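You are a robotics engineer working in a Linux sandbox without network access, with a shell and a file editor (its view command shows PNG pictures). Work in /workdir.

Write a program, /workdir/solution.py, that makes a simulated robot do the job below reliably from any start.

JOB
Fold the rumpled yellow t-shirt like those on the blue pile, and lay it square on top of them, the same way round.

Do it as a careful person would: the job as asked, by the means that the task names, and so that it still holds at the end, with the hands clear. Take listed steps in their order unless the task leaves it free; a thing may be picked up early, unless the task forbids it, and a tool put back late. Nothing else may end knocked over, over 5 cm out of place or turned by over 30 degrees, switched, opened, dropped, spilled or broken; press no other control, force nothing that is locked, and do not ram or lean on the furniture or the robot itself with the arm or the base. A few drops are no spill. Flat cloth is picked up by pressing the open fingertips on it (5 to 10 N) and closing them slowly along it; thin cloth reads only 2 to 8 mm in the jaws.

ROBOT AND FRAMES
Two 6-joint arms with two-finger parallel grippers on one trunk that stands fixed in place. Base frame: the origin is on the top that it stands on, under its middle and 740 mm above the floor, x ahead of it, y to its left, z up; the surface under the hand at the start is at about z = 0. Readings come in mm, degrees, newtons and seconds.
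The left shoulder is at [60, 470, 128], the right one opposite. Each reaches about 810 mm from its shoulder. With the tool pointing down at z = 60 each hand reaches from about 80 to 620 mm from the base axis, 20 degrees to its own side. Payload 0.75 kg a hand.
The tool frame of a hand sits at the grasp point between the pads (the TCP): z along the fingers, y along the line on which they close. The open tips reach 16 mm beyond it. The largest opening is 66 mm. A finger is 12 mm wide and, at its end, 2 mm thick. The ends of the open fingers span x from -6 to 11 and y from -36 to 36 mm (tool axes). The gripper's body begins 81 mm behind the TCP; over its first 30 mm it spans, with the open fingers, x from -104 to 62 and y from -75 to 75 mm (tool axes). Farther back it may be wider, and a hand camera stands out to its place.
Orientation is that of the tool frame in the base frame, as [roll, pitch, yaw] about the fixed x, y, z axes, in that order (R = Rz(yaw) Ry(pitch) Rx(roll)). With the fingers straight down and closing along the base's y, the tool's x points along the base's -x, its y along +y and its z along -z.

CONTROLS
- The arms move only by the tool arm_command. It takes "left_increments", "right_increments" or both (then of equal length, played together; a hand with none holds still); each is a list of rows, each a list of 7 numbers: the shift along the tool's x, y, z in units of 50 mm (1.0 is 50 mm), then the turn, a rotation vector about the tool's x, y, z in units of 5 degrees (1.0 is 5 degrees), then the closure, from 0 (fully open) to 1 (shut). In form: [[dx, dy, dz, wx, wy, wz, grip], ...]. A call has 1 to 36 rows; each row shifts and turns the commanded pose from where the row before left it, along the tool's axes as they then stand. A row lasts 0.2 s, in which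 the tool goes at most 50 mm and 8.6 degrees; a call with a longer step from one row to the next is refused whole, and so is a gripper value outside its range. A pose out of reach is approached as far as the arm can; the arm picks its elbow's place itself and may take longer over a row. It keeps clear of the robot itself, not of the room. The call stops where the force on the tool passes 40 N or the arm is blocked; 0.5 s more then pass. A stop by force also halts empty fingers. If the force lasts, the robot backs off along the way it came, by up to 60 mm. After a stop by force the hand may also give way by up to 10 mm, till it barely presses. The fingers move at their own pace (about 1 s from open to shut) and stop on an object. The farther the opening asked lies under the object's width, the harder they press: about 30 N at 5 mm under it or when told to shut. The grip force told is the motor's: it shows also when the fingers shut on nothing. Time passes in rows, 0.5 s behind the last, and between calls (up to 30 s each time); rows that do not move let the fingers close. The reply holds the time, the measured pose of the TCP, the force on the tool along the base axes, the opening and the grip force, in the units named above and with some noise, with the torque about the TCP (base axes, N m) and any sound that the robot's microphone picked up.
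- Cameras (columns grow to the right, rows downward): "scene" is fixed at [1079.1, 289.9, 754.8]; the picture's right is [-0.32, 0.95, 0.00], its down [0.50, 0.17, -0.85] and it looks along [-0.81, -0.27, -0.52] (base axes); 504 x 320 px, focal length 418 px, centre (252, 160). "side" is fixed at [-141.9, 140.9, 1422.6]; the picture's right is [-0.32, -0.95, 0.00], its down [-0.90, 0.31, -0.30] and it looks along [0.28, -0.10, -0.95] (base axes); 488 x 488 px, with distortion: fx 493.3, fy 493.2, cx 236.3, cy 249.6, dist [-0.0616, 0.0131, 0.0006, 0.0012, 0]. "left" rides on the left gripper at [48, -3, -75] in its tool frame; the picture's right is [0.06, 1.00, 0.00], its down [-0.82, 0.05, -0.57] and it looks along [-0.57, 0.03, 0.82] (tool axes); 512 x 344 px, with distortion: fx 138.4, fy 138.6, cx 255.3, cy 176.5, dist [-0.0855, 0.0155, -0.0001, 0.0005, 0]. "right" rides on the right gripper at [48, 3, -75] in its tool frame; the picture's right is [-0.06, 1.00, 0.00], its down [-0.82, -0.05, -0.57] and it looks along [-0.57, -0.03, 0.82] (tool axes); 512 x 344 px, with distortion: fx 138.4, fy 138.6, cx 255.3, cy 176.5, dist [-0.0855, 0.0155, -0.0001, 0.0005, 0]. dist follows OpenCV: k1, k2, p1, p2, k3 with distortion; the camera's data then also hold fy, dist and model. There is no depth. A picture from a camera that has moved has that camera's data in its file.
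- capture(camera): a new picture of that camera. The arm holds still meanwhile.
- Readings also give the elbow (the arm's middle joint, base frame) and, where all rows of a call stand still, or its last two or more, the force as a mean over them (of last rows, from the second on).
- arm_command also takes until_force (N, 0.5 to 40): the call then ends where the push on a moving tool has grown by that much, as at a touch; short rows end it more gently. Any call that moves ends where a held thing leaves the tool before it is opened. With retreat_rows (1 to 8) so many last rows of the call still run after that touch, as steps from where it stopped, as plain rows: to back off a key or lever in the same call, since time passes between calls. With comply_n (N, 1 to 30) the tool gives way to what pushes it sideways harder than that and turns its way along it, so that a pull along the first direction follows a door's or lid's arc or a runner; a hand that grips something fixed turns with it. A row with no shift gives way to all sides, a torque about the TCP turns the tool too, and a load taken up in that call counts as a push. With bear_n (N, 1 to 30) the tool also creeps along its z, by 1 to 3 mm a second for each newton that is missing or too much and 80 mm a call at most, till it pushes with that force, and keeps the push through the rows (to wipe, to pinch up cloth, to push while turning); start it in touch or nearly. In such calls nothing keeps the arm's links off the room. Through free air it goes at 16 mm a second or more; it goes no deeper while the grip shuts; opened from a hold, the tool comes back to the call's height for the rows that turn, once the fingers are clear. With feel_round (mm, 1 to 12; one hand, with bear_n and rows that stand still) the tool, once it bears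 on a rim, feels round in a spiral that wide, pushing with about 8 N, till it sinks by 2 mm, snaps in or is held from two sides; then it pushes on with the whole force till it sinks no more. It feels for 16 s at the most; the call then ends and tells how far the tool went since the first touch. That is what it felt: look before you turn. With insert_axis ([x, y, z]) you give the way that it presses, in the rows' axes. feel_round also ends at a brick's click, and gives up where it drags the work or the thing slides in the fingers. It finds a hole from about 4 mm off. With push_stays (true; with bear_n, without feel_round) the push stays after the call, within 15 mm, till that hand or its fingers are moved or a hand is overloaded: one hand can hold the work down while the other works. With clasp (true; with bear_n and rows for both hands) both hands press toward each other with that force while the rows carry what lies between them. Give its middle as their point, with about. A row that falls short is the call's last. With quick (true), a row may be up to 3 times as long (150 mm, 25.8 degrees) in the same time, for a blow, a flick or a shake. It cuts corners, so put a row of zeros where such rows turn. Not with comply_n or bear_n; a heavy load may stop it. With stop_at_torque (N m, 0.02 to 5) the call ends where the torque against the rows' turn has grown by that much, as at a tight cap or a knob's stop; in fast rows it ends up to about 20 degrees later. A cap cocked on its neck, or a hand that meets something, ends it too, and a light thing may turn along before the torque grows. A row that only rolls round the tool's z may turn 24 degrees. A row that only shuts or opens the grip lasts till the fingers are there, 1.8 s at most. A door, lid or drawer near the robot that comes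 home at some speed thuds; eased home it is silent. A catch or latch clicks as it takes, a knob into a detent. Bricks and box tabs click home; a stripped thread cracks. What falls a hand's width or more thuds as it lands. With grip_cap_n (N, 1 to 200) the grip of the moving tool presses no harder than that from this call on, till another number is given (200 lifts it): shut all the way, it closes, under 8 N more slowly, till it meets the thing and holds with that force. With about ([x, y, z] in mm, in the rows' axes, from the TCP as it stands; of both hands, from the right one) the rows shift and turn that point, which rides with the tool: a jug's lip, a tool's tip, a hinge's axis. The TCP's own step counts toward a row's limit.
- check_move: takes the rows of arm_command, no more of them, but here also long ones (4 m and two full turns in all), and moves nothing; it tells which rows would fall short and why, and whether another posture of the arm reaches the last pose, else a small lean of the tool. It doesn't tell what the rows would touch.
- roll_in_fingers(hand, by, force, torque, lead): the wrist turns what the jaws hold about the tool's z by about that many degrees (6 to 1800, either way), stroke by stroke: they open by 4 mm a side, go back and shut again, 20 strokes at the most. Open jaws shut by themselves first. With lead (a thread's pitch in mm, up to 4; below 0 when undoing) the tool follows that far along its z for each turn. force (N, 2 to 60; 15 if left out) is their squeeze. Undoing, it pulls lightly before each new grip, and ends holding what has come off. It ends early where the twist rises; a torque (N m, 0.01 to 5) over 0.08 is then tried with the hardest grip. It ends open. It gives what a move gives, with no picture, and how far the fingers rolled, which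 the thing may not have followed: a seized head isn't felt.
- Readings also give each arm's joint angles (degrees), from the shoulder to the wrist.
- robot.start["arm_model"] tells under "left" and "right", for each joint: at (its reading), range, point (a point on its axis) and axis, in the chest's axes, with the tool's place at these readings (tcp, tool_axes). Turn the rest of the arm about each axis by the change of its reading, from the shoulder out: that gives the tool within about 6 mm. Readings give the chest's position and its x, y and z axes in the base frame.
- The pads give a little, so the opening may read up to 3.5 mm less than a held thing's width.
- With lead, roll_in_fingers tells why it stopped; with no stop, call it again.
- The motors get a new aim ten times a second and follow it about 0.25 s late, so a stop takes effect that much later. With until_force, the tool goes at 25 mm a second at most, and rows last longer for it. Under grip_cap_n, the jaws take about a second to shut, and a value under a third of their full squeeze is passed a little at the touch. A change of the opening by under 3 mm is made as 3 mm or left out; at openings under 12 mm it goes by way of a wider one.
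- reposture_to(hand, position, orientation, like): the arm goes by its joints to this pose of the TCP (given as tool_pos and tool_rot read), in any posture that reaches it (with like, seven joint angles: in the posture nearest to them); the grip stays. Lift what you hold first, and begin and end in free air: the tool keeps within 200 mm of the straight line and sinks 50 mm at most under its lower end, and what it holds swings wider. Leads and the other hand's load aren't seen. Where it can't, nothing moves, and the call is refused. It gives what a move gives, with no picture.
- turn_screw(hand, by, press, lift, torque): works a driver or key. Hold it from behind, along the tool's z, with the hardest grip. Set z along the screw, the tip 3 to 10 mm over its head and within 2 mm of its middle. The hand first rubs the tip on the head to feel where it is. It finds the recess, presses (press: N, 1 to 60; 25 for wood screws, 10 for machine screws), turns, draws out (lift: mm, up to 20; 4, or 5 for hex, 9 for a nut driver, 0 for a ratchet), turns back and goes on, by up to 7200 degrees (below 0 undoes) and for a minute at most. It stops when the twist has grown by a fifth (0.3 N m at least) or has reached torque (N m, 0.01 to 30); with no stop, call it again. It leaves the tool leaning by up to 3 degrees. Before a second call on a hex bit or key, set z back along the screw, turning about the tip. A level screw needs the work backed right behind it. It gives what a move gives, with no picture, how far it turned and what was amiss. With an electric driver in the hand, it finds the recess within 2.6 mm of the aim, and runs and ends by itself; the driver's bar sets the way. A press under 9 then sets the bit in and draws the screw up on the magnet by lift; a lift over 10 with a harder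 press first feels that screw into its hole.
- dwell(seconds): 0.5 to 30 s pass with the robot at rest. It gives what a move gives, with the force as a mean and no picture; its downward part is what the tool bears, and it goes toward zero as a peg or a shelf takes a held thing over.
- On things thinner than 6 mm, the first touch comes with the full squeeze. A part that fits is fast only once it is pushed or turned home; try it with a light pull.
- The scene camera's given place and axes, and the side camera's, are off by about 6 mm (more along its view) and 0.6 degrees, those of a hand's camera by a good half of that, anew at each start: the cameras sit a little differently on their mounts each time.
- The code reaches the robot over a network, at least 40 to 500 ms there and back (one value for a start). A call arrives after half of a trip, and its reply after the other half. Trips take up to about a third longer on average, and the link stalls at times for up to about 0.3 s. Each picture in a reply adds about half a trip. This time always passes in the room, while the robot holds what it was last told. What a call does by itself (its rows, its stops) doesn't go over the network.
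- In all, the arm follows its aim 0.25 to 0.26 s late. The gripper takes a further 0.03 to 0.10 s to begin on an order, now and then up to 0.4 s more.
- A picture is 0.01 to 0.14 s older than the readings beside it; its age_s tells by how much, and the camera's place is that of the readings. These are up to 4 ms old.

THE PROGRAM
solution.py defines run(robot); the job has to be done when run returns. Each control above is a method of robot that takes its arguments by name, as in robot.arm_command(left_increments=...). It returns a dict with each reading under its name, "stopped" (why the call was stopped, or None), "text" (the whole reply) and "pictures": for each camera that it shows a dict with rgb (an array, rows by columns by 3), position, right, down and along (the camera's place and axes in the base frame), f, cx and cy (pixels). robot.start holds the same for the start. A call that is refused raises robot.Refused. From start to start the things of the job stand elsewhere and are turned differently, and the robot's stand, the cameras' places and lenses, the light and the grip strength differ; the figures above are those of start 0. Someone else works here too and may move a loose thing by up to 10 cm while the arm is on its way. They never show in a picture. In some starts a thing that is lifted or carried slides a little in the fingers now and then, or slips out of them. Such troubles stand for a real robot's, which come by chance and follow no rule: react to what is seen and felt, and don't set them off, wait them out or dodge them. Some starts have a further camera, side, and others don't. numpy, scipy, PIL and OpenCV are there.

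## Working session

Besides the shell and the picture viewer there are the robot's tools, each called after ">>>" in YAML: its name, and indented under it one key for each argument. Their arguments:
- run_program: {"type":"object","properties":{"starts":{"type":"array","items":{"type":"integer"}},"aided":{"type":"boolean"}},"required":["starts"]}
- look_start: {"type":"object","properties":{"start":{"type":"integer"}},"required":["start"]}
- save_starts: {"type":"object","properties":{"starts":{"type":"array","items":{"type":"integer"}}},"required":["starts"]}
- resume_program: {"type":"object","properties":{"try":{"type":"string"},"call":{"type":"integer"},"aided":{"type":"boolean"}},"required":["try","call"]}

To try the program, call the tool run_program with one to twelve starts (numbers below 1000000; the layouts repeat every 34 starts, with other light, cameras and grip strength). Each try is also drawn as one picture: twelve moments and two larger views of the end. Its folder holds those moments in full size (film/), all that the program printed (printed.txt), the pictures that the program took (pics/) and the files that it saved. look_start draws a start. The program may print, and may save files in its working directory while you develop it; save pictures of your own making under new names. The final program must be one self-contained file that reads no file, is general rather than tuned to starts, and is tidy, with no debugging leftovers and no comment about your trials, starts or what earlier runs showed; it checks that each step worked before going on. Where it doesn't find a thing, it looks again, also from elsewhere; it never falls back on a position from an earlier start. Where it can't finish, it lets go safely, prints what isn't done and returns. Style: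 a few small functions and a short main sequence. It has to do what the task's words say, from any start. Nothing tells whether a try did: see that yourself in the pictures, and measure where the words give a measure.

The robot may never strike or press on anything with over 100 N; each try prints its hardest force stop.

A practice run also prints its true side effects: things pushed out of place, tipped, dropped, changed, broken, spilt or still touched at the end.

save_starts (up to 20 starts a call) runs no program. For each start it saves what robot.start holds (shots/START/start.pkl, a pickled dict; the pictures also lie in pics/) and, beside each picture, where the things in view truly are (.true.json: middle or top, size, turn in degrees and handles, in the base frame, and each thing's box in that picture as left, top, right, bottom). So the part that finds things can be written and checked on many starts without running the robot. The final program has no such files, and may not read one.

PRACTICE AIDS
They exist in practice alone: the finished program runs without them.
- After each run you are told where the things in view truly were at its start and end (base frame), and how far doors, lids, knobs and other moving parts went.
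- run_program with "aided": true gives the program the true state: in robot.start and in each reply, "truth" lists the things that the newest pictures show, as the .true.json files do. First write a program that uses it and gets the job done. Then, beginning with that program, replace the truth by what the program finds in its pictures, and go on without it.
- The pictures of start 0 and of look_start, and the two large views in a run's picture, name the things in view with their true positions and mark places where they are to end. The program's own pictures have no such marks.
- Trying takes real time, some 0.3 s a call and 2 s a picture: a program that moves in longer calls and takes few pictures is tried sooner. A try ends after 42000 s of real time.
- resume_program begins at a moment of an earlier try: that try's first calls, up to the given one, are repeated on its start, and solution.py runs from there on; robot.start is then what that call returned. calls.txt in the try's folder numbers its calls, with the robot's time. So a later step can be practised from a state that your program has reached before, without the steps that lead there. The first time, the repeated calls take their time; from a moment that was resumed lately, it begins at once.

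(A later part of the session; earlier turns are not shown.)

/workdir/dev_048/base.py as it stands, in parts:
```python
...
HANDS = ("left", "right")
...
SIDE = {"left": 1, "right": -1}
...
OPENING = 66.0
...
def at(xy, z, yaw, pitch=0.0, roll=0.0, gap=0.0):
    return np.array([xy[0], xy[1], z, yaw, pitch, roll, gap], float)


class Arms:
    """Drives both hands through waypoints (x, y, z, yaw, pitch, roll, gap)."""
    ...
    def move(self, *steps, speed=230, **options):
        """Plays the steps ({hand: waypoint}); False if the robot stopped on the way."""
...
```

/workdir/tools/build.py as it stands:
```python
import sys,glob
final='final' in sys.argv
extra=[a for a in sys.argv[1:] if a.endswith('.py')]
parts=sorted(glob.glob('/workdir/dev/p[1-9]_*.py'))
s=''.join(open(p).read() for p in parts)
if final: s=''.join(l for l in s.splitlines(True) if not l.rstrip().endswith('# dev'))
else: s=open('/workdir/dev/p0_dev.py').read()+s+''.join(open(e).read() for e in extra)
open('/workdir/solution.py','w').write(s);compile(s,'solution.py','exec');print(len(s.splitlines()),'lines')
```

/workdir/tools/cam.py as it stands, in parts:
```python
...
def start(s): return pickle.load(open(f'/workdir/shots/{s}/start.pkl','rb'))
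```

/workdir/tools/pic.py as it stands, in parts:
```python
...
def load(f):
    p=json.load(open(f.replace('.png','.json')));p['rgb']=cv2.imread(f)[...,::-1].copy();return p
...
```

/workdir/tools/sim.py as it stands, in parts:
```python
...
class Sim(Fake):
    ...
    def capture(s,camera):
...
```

View /workdir/view/a.png

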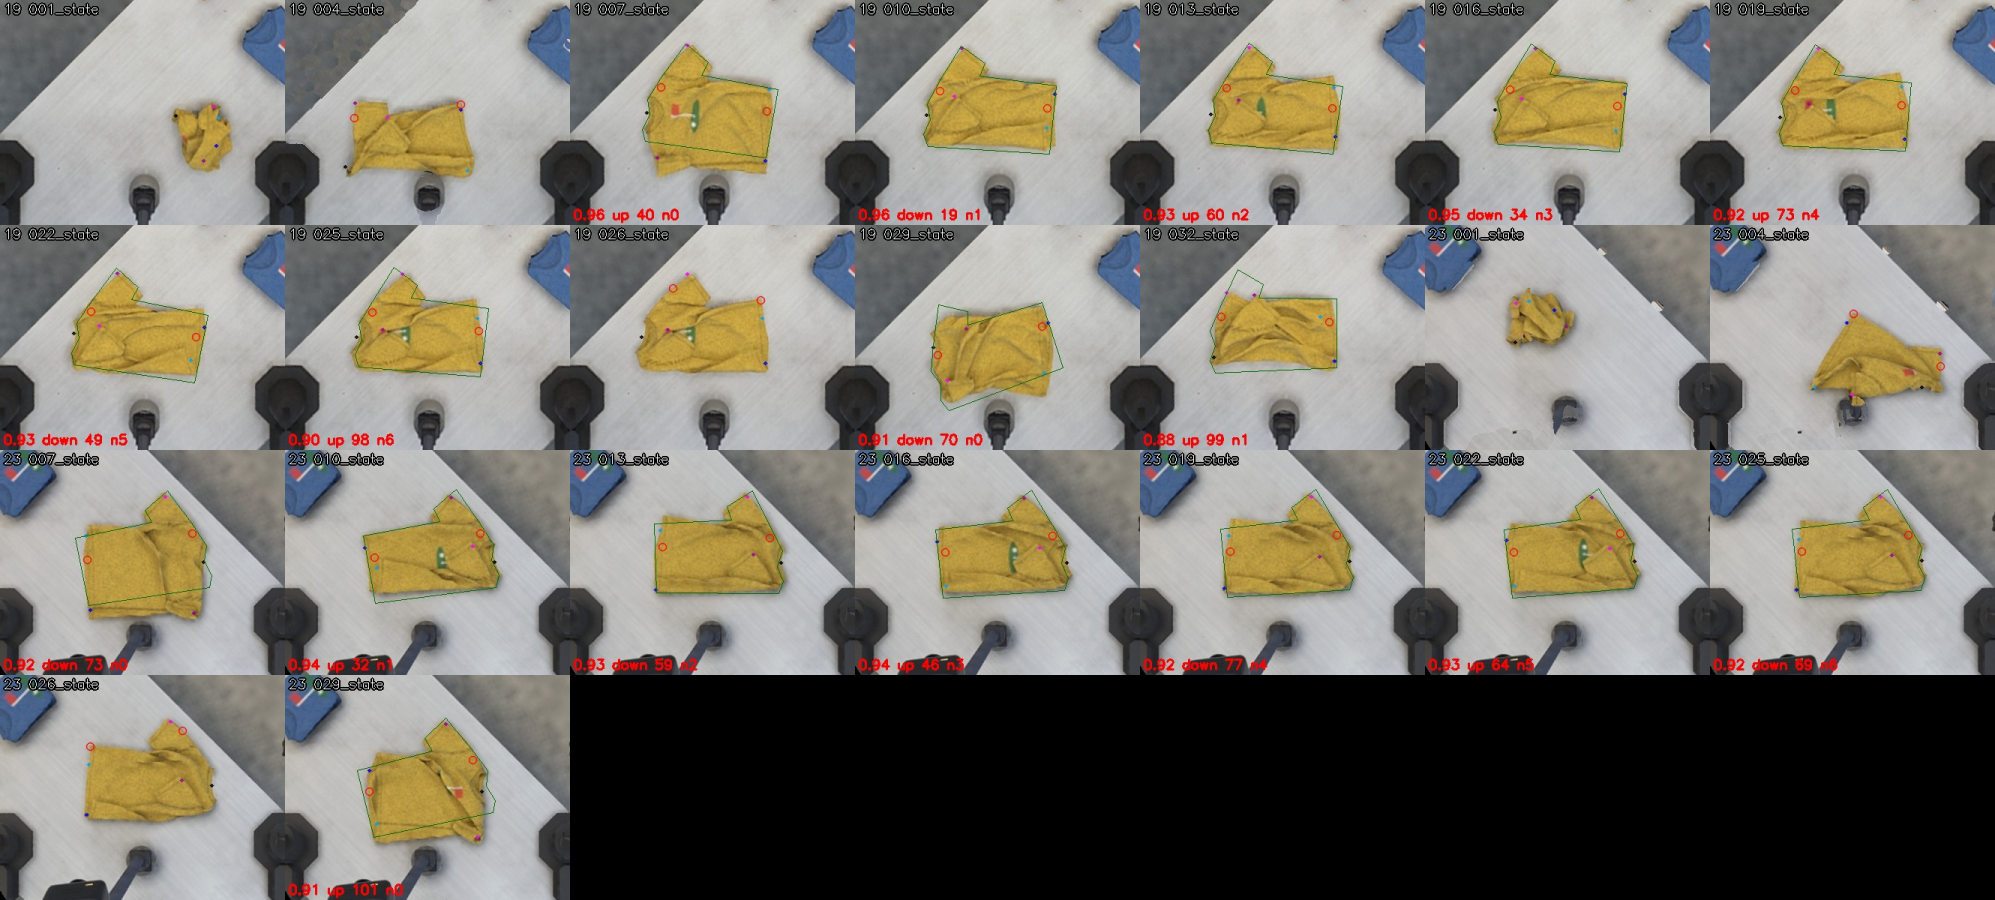

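View /workdir/view/b.png

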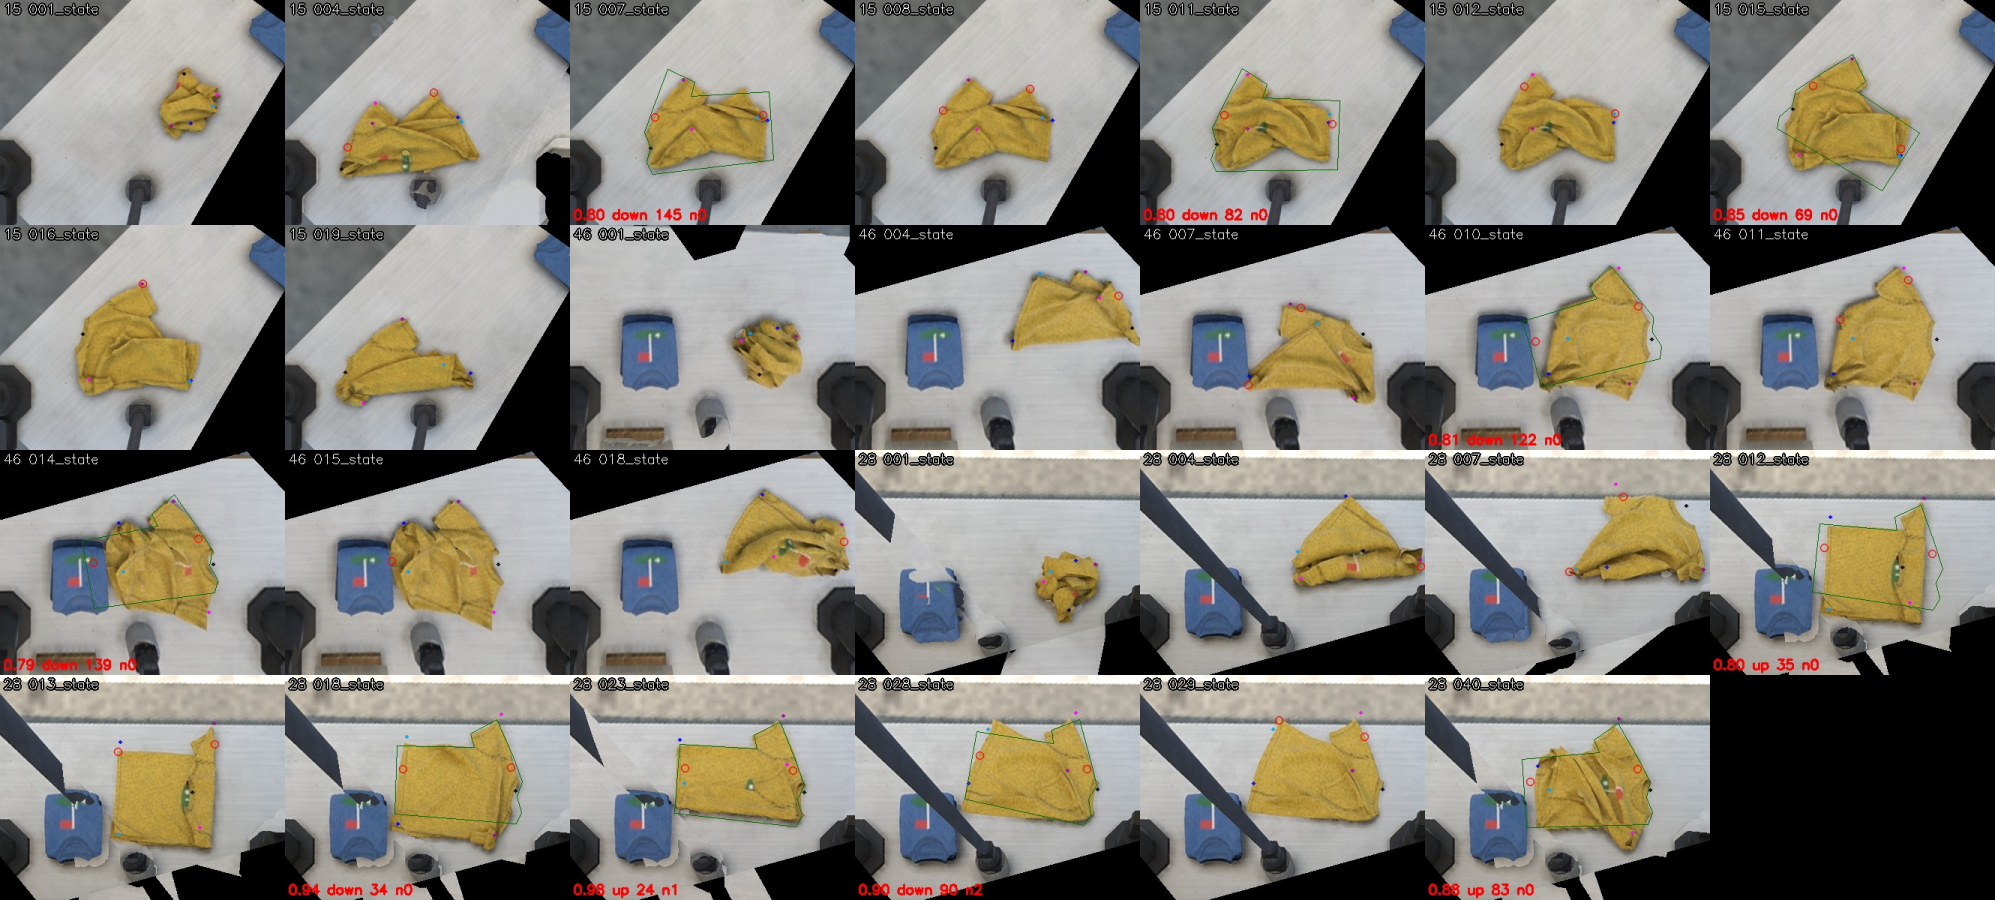

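```bash
cd /workdir && cat > dev/e49.py <<'E'

def run(robot):
    import pickle
    arms = Arms(robot); out = []
    W = [(300, 380, 380, 0, 8, 0), (330, 300, 300, -30, 0, 0), (250, 230, 330, -50, 0, 0), (250, 230, 200, -50, 0, 0), (370, 230, 200, -40, 0, 0),
         (330, 190, 200, -90, 0, 0), (230, 190, 230, -90, 0, 0), (300, 230, 230, -150, 0, 0), (300, 230, 230, 0, 0, 0), (300, 230, 230, 50, 0, 0),
         (330, 200, 230, -45, 30, 0), (280, 250, 200, -45, -15, 0), (300, 230, 230, -45, 0, 25), (300, 230, 230, -45, 0, -25), (250, 230, 200, -50, 0, 0), (330, 300, 300, -30, 0, 0)]
    for x, y, z, yaw, pitch, roll in W:
        arms.move({h: at((x, y * SIDE[h]), z, yaw * SIDE[h], pitch, roll * SIDE[h], OPENING) for h in HANDS})
        r = {k: v for k, v in arms.reading.items() if k not in ("pictures", "text")}
        out.append((r, {h: robot.capture(camera=h)["pictures"][h] for h in HANDS}))
    pickle.dump((robot.start["arm_model"], robot.start.get("truth"), out), open("cal.pkl", "wb"))
E
python tools/build.py dev/e49.py
```

```text
1165 lines
```

>>> run_program:
  starts: [15,18,19,25,20,22,23,29,27,28,46,89]
  aided: true

```text
start 15: the program ran to its end; ended at 35 s after 48 calls; force stops 0; side effects: none; picture: runs/049_start15/film.png
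truly, at the start (base frame, mm): yellow t-shirt middle [279.0, -155.0, 28.0], its own corners (two of the hem, then the upper outer ends) [[214.0, -161.0, 2.0], [272.0, -232.0, 2.0], [310.0, -247.0, 1.0], [208.0, -94.0, 1.0]], the middle of its top edge [380.0, -138.0, 2.0], 21% lying open; folded blue t-shirt middle [521.0, -476.0, 31.0], turned -44.0 degrees; folded blue t-shirt middle [526.0, -483.0, 10.0], turned -46.0 degrees
truly, at the end (base frame, mm): yellow t-shirt middle [279.0, -155.0, 28.0], its own corners (two of the hem, then the upper outer ends) [[214.0, -161.0, 2.0], [272.0, -232.0, 2.0], [310.0, -247.0, 1.0], [208.0, -94.0, 1.0]], the middle of its top edge [380.0, -138.0, 2.0], 21% lying open; folded blue t-shirt middle [521.0, -476.0, 31.0], turned -44.0 degrees; folded blue t-shirt middle [526.0, -483.0, 10.0], turned -46.0 degrees

start 18: the program ran to its end; ended at 46 s after 48 calls; force stops 0; side effects: none; picture: runs/049_start18/film.png
truly, at the start (base frame, mm): yellow t-shirt middle [203.0, -151.0, 28.0], its own corners (two of the hem, then the upper outer ends) [[138.0, -156.0, 2.0], [195.0, -228.0, 2.0], [233.0, -243.0, 1.0], [133.0, -89.0, 1.0]], the middle of its top edge [303.0, -135.0, 2.0], 20% lying open; folded blue t-shirt middle [485.0, -441.0, 31.0], turned -44.0 degrees; folded blue t-shirt middle [491.0, -447.0, 10.0], turned -46.0 degrees
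truly, at the end (base frame, mm): yellow t-shirt middle [203.0, -151.0, 28.0], its own corners (two of the hem, then the upper outer ends) [[138.0, -156.0, 2.0], [195.0, -228.0, 2.0], [233.0, -243.0, 1.0], [133.0, -89.0, 1.0]], the middle of its top edge [303.0, -135.0, 2.0], 20% lying open; folded blue t-shirt middle [485.0, -441.0, 31.0], turned -44.0 degrees; folded blue t-shirt middle [491.0, -447.0, 10.0], turned -46.0 degrees

start 19: the program ran to its end; ended at 38 s after 48 calls; force stops 0; side effects: none; picture: runs/049_start19/film.png
truly, at the start (base frame, mm): yellow t-shirt middle [183.0, -193.0, 28.0], its own corners (two of the hem, then the upper outer ends) [[141.0, -244.0, 2.0], [233.0, -252.0, 2.0], [270.0, -235.0, 1.0], [90.0, -202.0, 1.0]], the middle of its top edge [241.0, -110.0, 2.0], 21% lying open; folded blue t-shirt middle [485.0, -441.0, 31.0], turned -44.0 degrees; folded blue t-shirt middle [491.0, -448.0, 10.0], turned -46.0 degrees
truly, at the end (base frame, mm): yellow t-shirt middle [183.0, -193.0, 28.0], its own corners (two of the hem, then the upper outer ends) [[141.0, -244.0, 2.0], [233.0, -252.0, 2.0], [270.0, -235.0, 1.0], [90.0, -202.0, 1.0]], the middle of its top edge [241.0, -110.0, 2.0], 21% lying open; folded blue t-shirt middle [485.0, -441.0, 31.0], turned -44.0 degrees; folded blue t-shirt middle [491.0, -448.0, 10.0], turned -46.0 degrees

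start 25: the program ran to its end; ended at 41 s after 48 calls; force stops 0; side effects: none; picture: runs/049_start25/film.png
truly, at the start (base frame, mm): yellow t-shirt middle [193.0, -96.0, 28.0], its own corners (two of the hem, then the upper outer ends) [[133.0, -121.0, 2.0], [209.0, -172.0, 2.0], [250.0, -175.0, 1.0], [108.0, -59.0, 1.0]], the middle of its top edge [285.0, -51.0, 2.0], 20% lying open; folded blue t-shirt middle [485.0, -441.0, 31.0], turned -44.0 degrees; folded blue t-shirt middle [491.0, -448.0, 10.0], turned -46.0 degrees
truly, at the end (base frame, mm): yellow t-shirt middle [193.0, -96.0, 28.0], its own corners (two of the hem, then the upper outer ends) [[133.0, -121.0, 2.0], [209.0, -172.0, 2.0], [250.0, -175.0, 1.0], [108.0, -59.0, 1.0]], the middle of its top edge [285.0, -51.0, 2.0], 20% lying open; folded blue t-shirt middle [485.0, -441.0, 31.0], turned -44.0 degrees; folded blue t-shirt middle [491.0, -448.0, 10.0], turned -46.0 degrees

start 20: the program ran to its end; ended at 41 s after 48 calls; force stops 0; side effects: none; picture: runs/049_start20/film.png
truly, at the start (base frame, mm): yellow t-shirt middle [226.0, 137.0, 28.0], its own corners (two of the hem, then the upper outer ends) [[277.0, 96.0, 2.0], [285.0, 187.0, 2.0], [268.0, 224.0, 1.0], [233.0, 44.0, 1.0]], the middle of its top edge [143.0, 196.0, 2.0], 21% lying open; folded blue t-shirt middle [512.0, 414.0, 31.0], turned 46.0 degrees; folded blue t-shirt middle [518.0, 420.0, 10.0], turned 44.0 degrees; sale sign middle [332.0, 658.0, 71.0], turned 45.0 degrees
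truly, at the end (base frame, mm): yellow t-shirt middle [226.0, 137.0, 28.0], its own corners (two of the hem, then the upper outer ends) [[277.0, 96.0, 2.0], [285.0, 187.0, 2.0], [268.0, 224.0, 1.0], [233.0, 44.0, 1.0]], the middle of its top edge [143.0, 196.0, 2.0], 21% lying open; folded blue t-shirt middle [512.0, 414.0, 31.0], turned 46.0 degrees; folded blue t-shirt middle [518.0, 420.0, 10.0], turned 44.0 degrees

start 22: the program ran to its end; ended at 56 s after 48 calls; force stops 0; side effects: none; picture: runs/049_start22/film.png
truly, at the start (base frame, mm): yellow t-shirt middle [184.0, 76.0, 28.0], its own corners (two of the hem, then the upper outer ends) [[207.0, 15.0, 2.0], [260.0, 90.0, 2.0], [263.0, 131.0, 1.0], [145.0, -9.0, 1.0]], the middle of its top edge [140.0, 168.0, 2.0], 21% lying open; folded blue t-shirt middle [512.0, 414.0, 31.0], turned 46.0 degrees; folded blue t-shirt middle [518.0, 420.0, 10.0], turned 44.0 degrees
truly, at the end (base frame, mm): yellow t-shirt middle [184.0, 76.0, 28.0], its own corners (two of the hem, then the upper outer ends) [[207.0, 15.0, 2.0], [260.0, 90.0, 2.0], [263.0, 131.0, 1.0], [145.0, -9.0, 1.0]], the middle of its top edge [140.0, 168.0, 2.0], 21% lying open; folded blue t-shirt middle [512.0, 414.0, 31.0], turned 46.0 degrees; folded blue t-shirt middle [518.0, 420.0, 10.0], turned 44.0 degrees

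start 23: the program ran to its end; ended at 41 s after 48 calls; force stops 0; side effects: none; picture: runs/049_start23/film.png
truly, at the start (base frame, mm): yellow t-shirt middle [303.0, 97.0, 28.0], its own corners (two of the hem, then the upper outer ends) [[342.0, 45.0, 2.0], [373.0, 131.0, 2.0], [365.0, 172.0, 1.0], [288.0, 5.0, 1.0]], the middle of its top edge [236.0, 174.0, 2.0], 20% lying open; folded blue t-shirt middle [512.0, 414.0, 31.0], turned 46.0 degrees; sale sign middle [332.0, 658.0, 71.0], turned 45.0 degrees; folded blue t-shirt middle [518.0, 420.0, 10.0], turned 44.0 degrees
truly, at the end (base frame, mm): yellow t-shirt middle [303.0, 97.0, 28.0], its own corners (two of the hem, then the upper outer ends) [[342.0, 45.0, 2.0], [373.0, 131.0, 2.0], [365.0, 172.0, 1.0], [288.0, 5.0, 1.0]], the middle of its top edge [236.0, 174.0, 2.0], 20% lying open; folded blue t-shirt middle [512.0, 414.0, 31.0], turned 46.0 degrees; folded blue t-shirt middle [518.0, 420.0, 10.0], turned 44.0 degrees

start 29: the program ran to its end; ended at 50 s after 48 calls; force stops 0; side effects: none; picture: runs/049_start29/film.png
truly, at the start (base frame, mm): yellow t-shirt middle [216.0, 54.0, 28.0], its own corners (two of the hem, then the upper outer ends) [[249.0, -3.0, 2.0], [290.0, 79.0, 2.0], [287.0, 120.0, 1.0], [190.0, -36.0, 1.0]], the middle of its top edge [159.0, 138.0, 2.0], 21% lying open; folded blue t-shirt middle [512.0, 414.0, 31.0], turned 46.0 degrees; folded blue t-shirt middle [518.0, 420.0, 10.0], turned 44.0 degrees; sale sign middle [332.0, 658.0, 71.0], turned 45.0 degrees
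truly, at the end (base frame, mm): yellow t-shirt middle [216.0, 54.0, 28.0], its own corners (two of the hem, then the upper outer ends) [[249.0, -3.0, 2.0], [290.0, 79.0, 2.0], [287.0, 120.0, 1.0], [190.0, -36.0, 1.0]], the middle of its top edge [159.0, 138.0, 2.0], 21% lying open; folded blue t-shirt middle [512.0, 414.0, 31.0], turned 46.0 degrees; folded blue t-shirt middle [518.0, 420.0, 10.0], turned 44.0 degrees

start 27: the program ran to its end; ended at 33 s after 48 calls; force stops 0; side effects: none; picture: runs/049_start27/film.png
truly, at the start (base frame, mm): yellow t-shirt middle [144.0, -204.0, 28.0], its own corners (two of the hem, then the upper outer ends) [[197.0, -243.0, 2.0], [200.0, -151.0, 2.0], [181.0, -115.0, 1.0], [157.0, -297.0, 1.0]], the middle of its top edge [57.0, -151.0, 2.0], 21% lying open; folded blue t-shirt middle [119.0, 205.0, 31.0], turned 91.0 degrees; folded blue t-shirt middle [120.0, 213.0, 10.0], turned 89.0 degrees
truly, at the end (base frame, mm): yellow t-shirt middle [144.0, -204.0, 28.0], its own corners (two of the hem, then the upper outer ends) [[197.0, -243.0, 2.0], [200.0, -151.0, 2.0], [181.0, -115.0, 1.0], [157.0, -297.0, 1.0]], the middle of its top edge [57.0, -151.0, 2.0], 21% lying open; folded blue t-shirt middle [119.0, 205.0, 31.0], turned 91.0 degrees; folded blue t-shirt middle [120.0, 213.0, 10.0], turned 89.0 degrees

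start 28: the program ran to its end; ended at 46 s after 48 calls; force stops 0; side effects: none; picture: runs/049_start28/film.png
truly, at the start (base frame, mm): yellow t-shirt middle [193.0, -248.0, 28.0], its own corners (two of the hem, then the upper outer ends) [[258.0, -260.0, 2.0], [221.0, -176.0, 2.0], [188.0, -152.0, 1.0], [245.0, -326.0, 1.0]], the middle of its top edge [92.0, -238.0, 2.0], 20% lying open; folded blue t-shirt middle [119.0, 205.0, 31.0], turned 91.0 degrees; folded blue t-shirt middle [120.0, 213.0, 10.0], turned 89.0 degrees
truly, at the end (base frame, mm): yellow t-shirt middle [193.0, -248.0, 28.0], its own corners (two of the hem, then the upper outer ends) [[258.0, -260.0, 2.0], [221.0, -176.0, 2.0], [188.0, -152.0, 1.0], [245.0, -326.0, 1.0]], the middle of its top edge [92.0, -238.0, 2.0], 20% lying open; folded blue t-shirt middle [119.0, 205.0, 31.0], turned 91.0 degrees; folded blue t-shirt middle [120.0, 213.0, 10.0], turned 89.0 degrees

start 46: the program ran to its end; ended at 38 s after 48 calls; force stops 0; side effects: none; picture: runs/049_start46/film.png
truly, at the start (base frame, mm): yellow t-shirt middle [222.0, -189.0, 28.0], its own corners (two of the hem, then the upper outer ends) [[282.0, -216.0, 2.0], [266.0, -126.0, 2.0], [240.0, -94.0, 1.0], [254.0, -277.0, 1.0]], the middle of its top edge [127.0, -155.0, 2.0], 20% lying open; folded blue t-shirt middle [219.0, 205.0, 31.0], turned 91.0 degrees; folded blue t-shirt middle [220.0, 213.0, 10.0], turned 89.0 degrees
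truly, at the end (base frame, mm): yellow t-shirt middle [222.0, -189.0, 28.0], its own corners (two of the hem, then the upper outer ends) [[282.0, -216.0, 2.0], [266.0, -126.0, 2.0], [240.0, -94.0, 1.0], [254.0, -277.0, 1.0]], the middle of its top edge [127.0, -155.0, 2.0], 20% lying open; folded blue t-shirt middle [219.0, 205.0, 31.0], turned 91.0 degrees; folded blue t-shirt middle [220.0, 213.0, 10.0], turned 89.0 degrees

start 89: the program ran to its end; ended at 39 s after 48 calls; force stops 0; side effects: none; picture: runs/049_start89/film.png
truly, at the start (base frame, mm): yellow t-shirt middle [157.0, -238.0, 28.0], its own corners (two of the hem, then the upper outer ends) [[222.0, -250.0, 2.0], [185.0, -166.0, 2.0], [152.0, -142.0, 1.0], [209.0, -316.0, 1.0]], the middle of its top edge [56.0, -228.0, 2.0], 20% lying open; folded blue t-shirt middle [119.0, 205.0, 31.0], turned 91.0 degrees; folded blue t-shirt middle [120.0, 213.0, 10.0], turned 89.0 degrees
truly, at the end (base frame, mm): yellow t-shirt middle [157.0, -238.0, 28.0], its own corners (two of the hem, then the upper outer ends) [[222.0, -250.0, 2.0], [185.0, -166.0, 2.0], [152.0, -142.0, 1.0], [209.0, -316.0, 1.0]], the middle of its top edge [56.0, -228.0, 2.0], 20% lying open; folded blue t-shirt middle [119.0, 205.0, 31.0], turned 91.0 degrees; folded blue t-shirt middle [120.0, 213.0, 10.0], turned 89.0 degrees
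```

```bash
cd /workdir && python - <<'E'
import pickle,cv2,numpy as np
m,t,out=pickle.load(open('runs/049_start18/cal.pkl','rb'))
print(m['left']); print(out[3][0].keys())
for r,p in out: print(r['left_joint angles'],r['right_joint angles'])
print({k:v for k,v in out[0][1]['left'].items() if k!='rgb'})
S=[p[h]['rgb'][...,::-1] for h in('left','right') for r,p in out[:8]]
cv2.imwrite('view/a.png',np.vstack([np.hstack(S[i:i+4]) for i in range(0,16,4)]))
E
```

```text
{'at': [0.32, -3.47, 0.0, 87.53, -0.1, 97.12, 0.27], 'range': [[-175.0, 175.0], [-104.0, 70.0], [0.0, 0.0], [2.0, 178.0], [-175.0, 175.0], [-105.0, 126.0], [-175.0, 175.0]], 'point': [[60.0, 470.0, -48.0], [60.0, 470.0, 0.0], [60.0, 470.0, 0.0], [101.3, 469.8, 303.1], [300.2, 468.7, 323.8], [399.6, 468.1, 334.2], [397.5, 468.3, 229.4]], 'axis': [[0.0, 0.0, -1.0], [0.0055, 1.0, 0.0], [0.0, 0.0, 0.0], [0.0055, 1.0, 0.0], [-0.9946, 0.0055, -0.1036], [0.0054, 1.0, 0.0018], [0.0205, -0.0019, 0.9998]], 'slides': [False, False, False, False, False, False, False], 'tcp': [395.6, 468.5, 134.5], 'tool_axes': [[-0.9998, -0.0001, 0.0197], [-0.0001, 1.0, 0.0019], [-0.0197, 0.0019, -0.9998]]}
dict_keys(['stopped', 't', 'left_tool_pos', 'left_tool_rot', 'left_wrist_force', 'left_torque', 'left_gripper_width', 'left_grip_force', 'left_joint angles', 'left_elbow', 'right_tool_pos', 'right_tool_rot', 'right_wrist_force', 'right_torque', 'right_gripper_width', 'right_grip_force', 'right_joint angles', 'right_elbow', "left joints allow a turn about the tool's z of", "right joints allow a turn about the tool's z of", 'chest position', 'chest axes', 'truth'])
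[23.6, -15.6, 0.0, 74.1, -4.0, 114.8, 21.4] [23.2, -16.2, 0.0, 74.4, -3.6, 114.7, 21.2]
[32.6, -5.8, 0.0, 78.6, -0.8, 106.7, 3.1] [32.2, -5.5, 0.0, 78.2, -0.3, 106.8, 2.8]
[52.3, -5.8, 0.0, 74.7, -0.8, 111.8, 2.3] [52.2, -5.7, 0.0, 74.7, -0.7, 111.7, 2.2]
[52.4, -9.1, 0.0, 102.5, -0.8, 87.5, 2.3] [52.0, -9.3, 0.0, 102.4, -0.8, 87.4, 2.2]
[38.1, 6.1, 0.0, 84.7, -0.7, 89.9, -1.9] [38.1, 6.0, 0.0, 85.0, -0.6, 89.7, -2.0]
[45.9, 6.3, 0.0, 84.5, -0.7, 89.5, -43.4] [45.9, 6.5, 0.0, 84.3, -0.6, 89.6, -43.5]
[59.2, -5.1, 0.0, 93.0, -0.8, 92.6, -30.9] [59.1, -4.9, 0.0, 92.6, -0.6, 93.0, -31.1]
[46.0, -4.2, 0.0, 91.3, -0.9, 93.4, -104.0] [45.9, -4.2, 0.0, 91.3, -0.8, 93.3, -103.9]
[45.3, -3.5, 0.0, 90.6, -0.6, 93.6, 44.6] [45.5, -3.6, 0.0, 90.7, -0.5, 93.2, 44.6]
[45.3, -3.5, 0.0, 90.6, -0.6, 93.4, 94.8] [45.4, -3.6, 0.0, 90.7, -0.5, 93.2, 94.4]
[45.6, -15.0, 0.0, 108.2, -1.5, 57.7, 0.9] [45.2, -15.2, 0.0, 108.3, -0.8, 57.8, 0.3]
[45.4, 1.3, 0.0, 91.7, -0.8, 102.1, 0.2] [45.0, 1.3, 0.0, 92.0, -0.6, 101.9, -0.3]
[60.1, -0.5, 0.0, 91.6, -24.3, 96.2, 13.4] [60.1, -0.6, 0.0, 91.6, -24.2, 96.1, 13.8]
[30.4, -1.8, 0.0, 91.2, 23.2, 96.3, -13.3] [30.2, -1.7, 0.0, 91.2, 23.5, 96.3, -13.7]
[51.7, -9.3, 0.0, 103.4, -0.4, 86.6, 1.5] [51.7, -9.4, 0.0, 103.2, -0.3, 86.7, 1.3]
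[32.7, -5.9, 0.0, 80.0, -0.7, 106.2, 1.8] [32.8, -6.0, 0.0, 80.1, -0.5, 106.2, 2.1]
{'position': array([242. , 376.5, 459.7]), 'right': array([-0.0577,  0.9984,  0.0069]), 'down': array([0.7349, 0.0378, 0.6771]), 'along': array([ 0.6757,  0.0442, -0.7358]), 'f': 138.4, 'cx': 255.3, 'cy': 176.5, 'fy': 138.6, 'dist': array([-0.0855,  0.0155, -0.0001,  0.0005,  0.    ]), 'model': 'radial', 'age_s': 0.042}
```

View /workdir/view/a.png

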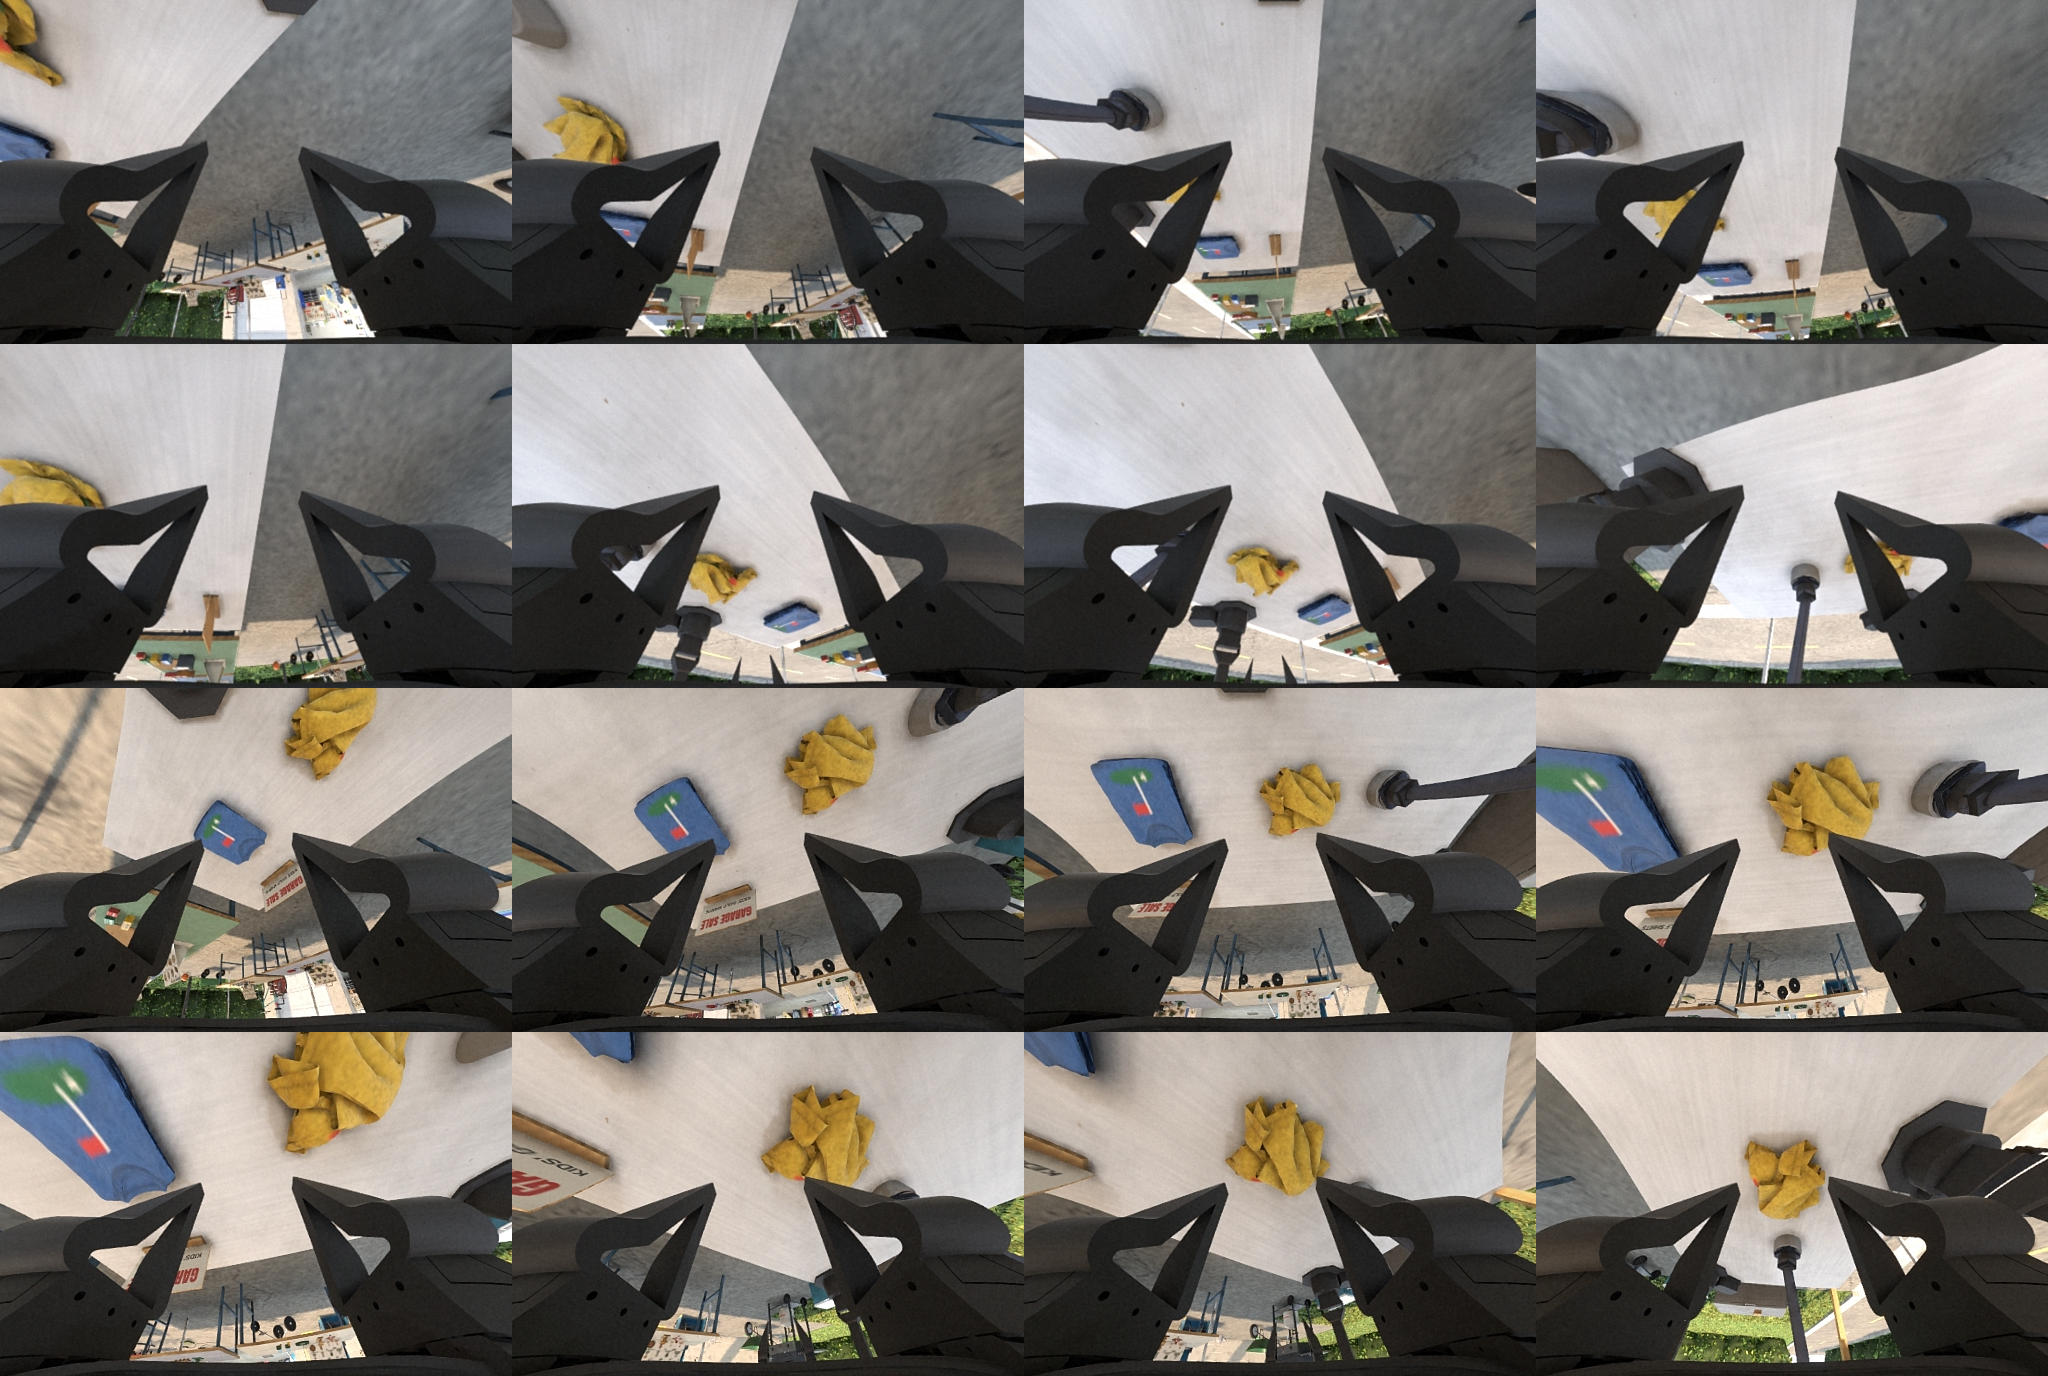

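```bash
cd /workdir; ls; wc -l dev/p*.py; cat dev/e49.py
```

```text
dev
dev_034
dev_036
dev_042
dev_044
dev_048
pics
runs
shots
solution.py
start0
tools
view
work
   64 dev/p0_dev.py
  198 dev/p1_arms.py
  141 dev/p2_sight.py
  159 dev/p3_room.py
   93 dev/p4_grip.py
  238 dev/p5_spread.py
   42 dev/p6_fold.py
  180 dev/p7_stack.py
   38 dev/p8_main.py
    1 dev/par.py
 1154 total

def run(robot):
    import pickle
    arms = Arms(robot); out = []
    W = [(300, 380, 380, 0, 8, 0), (330, 300, 300, -30, 0, 0), (250, 230, 330, -50, 0, 0), (250, 230, 200, -50, 0, 0), (370, 230, 200, -40, 0, 0),
         (330, 190, 200, -90, 0, 0), (230, 190, 230, -90, 0, 0), (300, 230, 230, -150, 0, 0), (300, 230, 230, 0, 0, 0), (300, 230, 230, 50, 0, 0),
         (330, 200, 230, -45, 30, 0), (280, 250, 200, -45, -15, 0), (300, 230, 230, -45, 0, 25), (300, 230, 230, -45, 0, -25), (250, 230, 200, -50, 0, 0), (330, 300, 300, -30, 0, 0)]
    for x, y, z, yaw, pitch, roll in W:
        arms.move({h: at((x, y * SIDE[h]), z, yaw * SIDE[h], pitch, roll * SIDE[h], OPENING) for h in HANDS})
        r = {k: v for k, v in arms.reading.items() if k not in ("pictures", "text")}
        out.append((r, {h: robot.capture(camera=h)["pictures"][h] for h in HANDS}))
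    pickle.dump((robot.start["arm_model"], robot.start.get("truth"), out), open("cal.pkl", "wb"))
```

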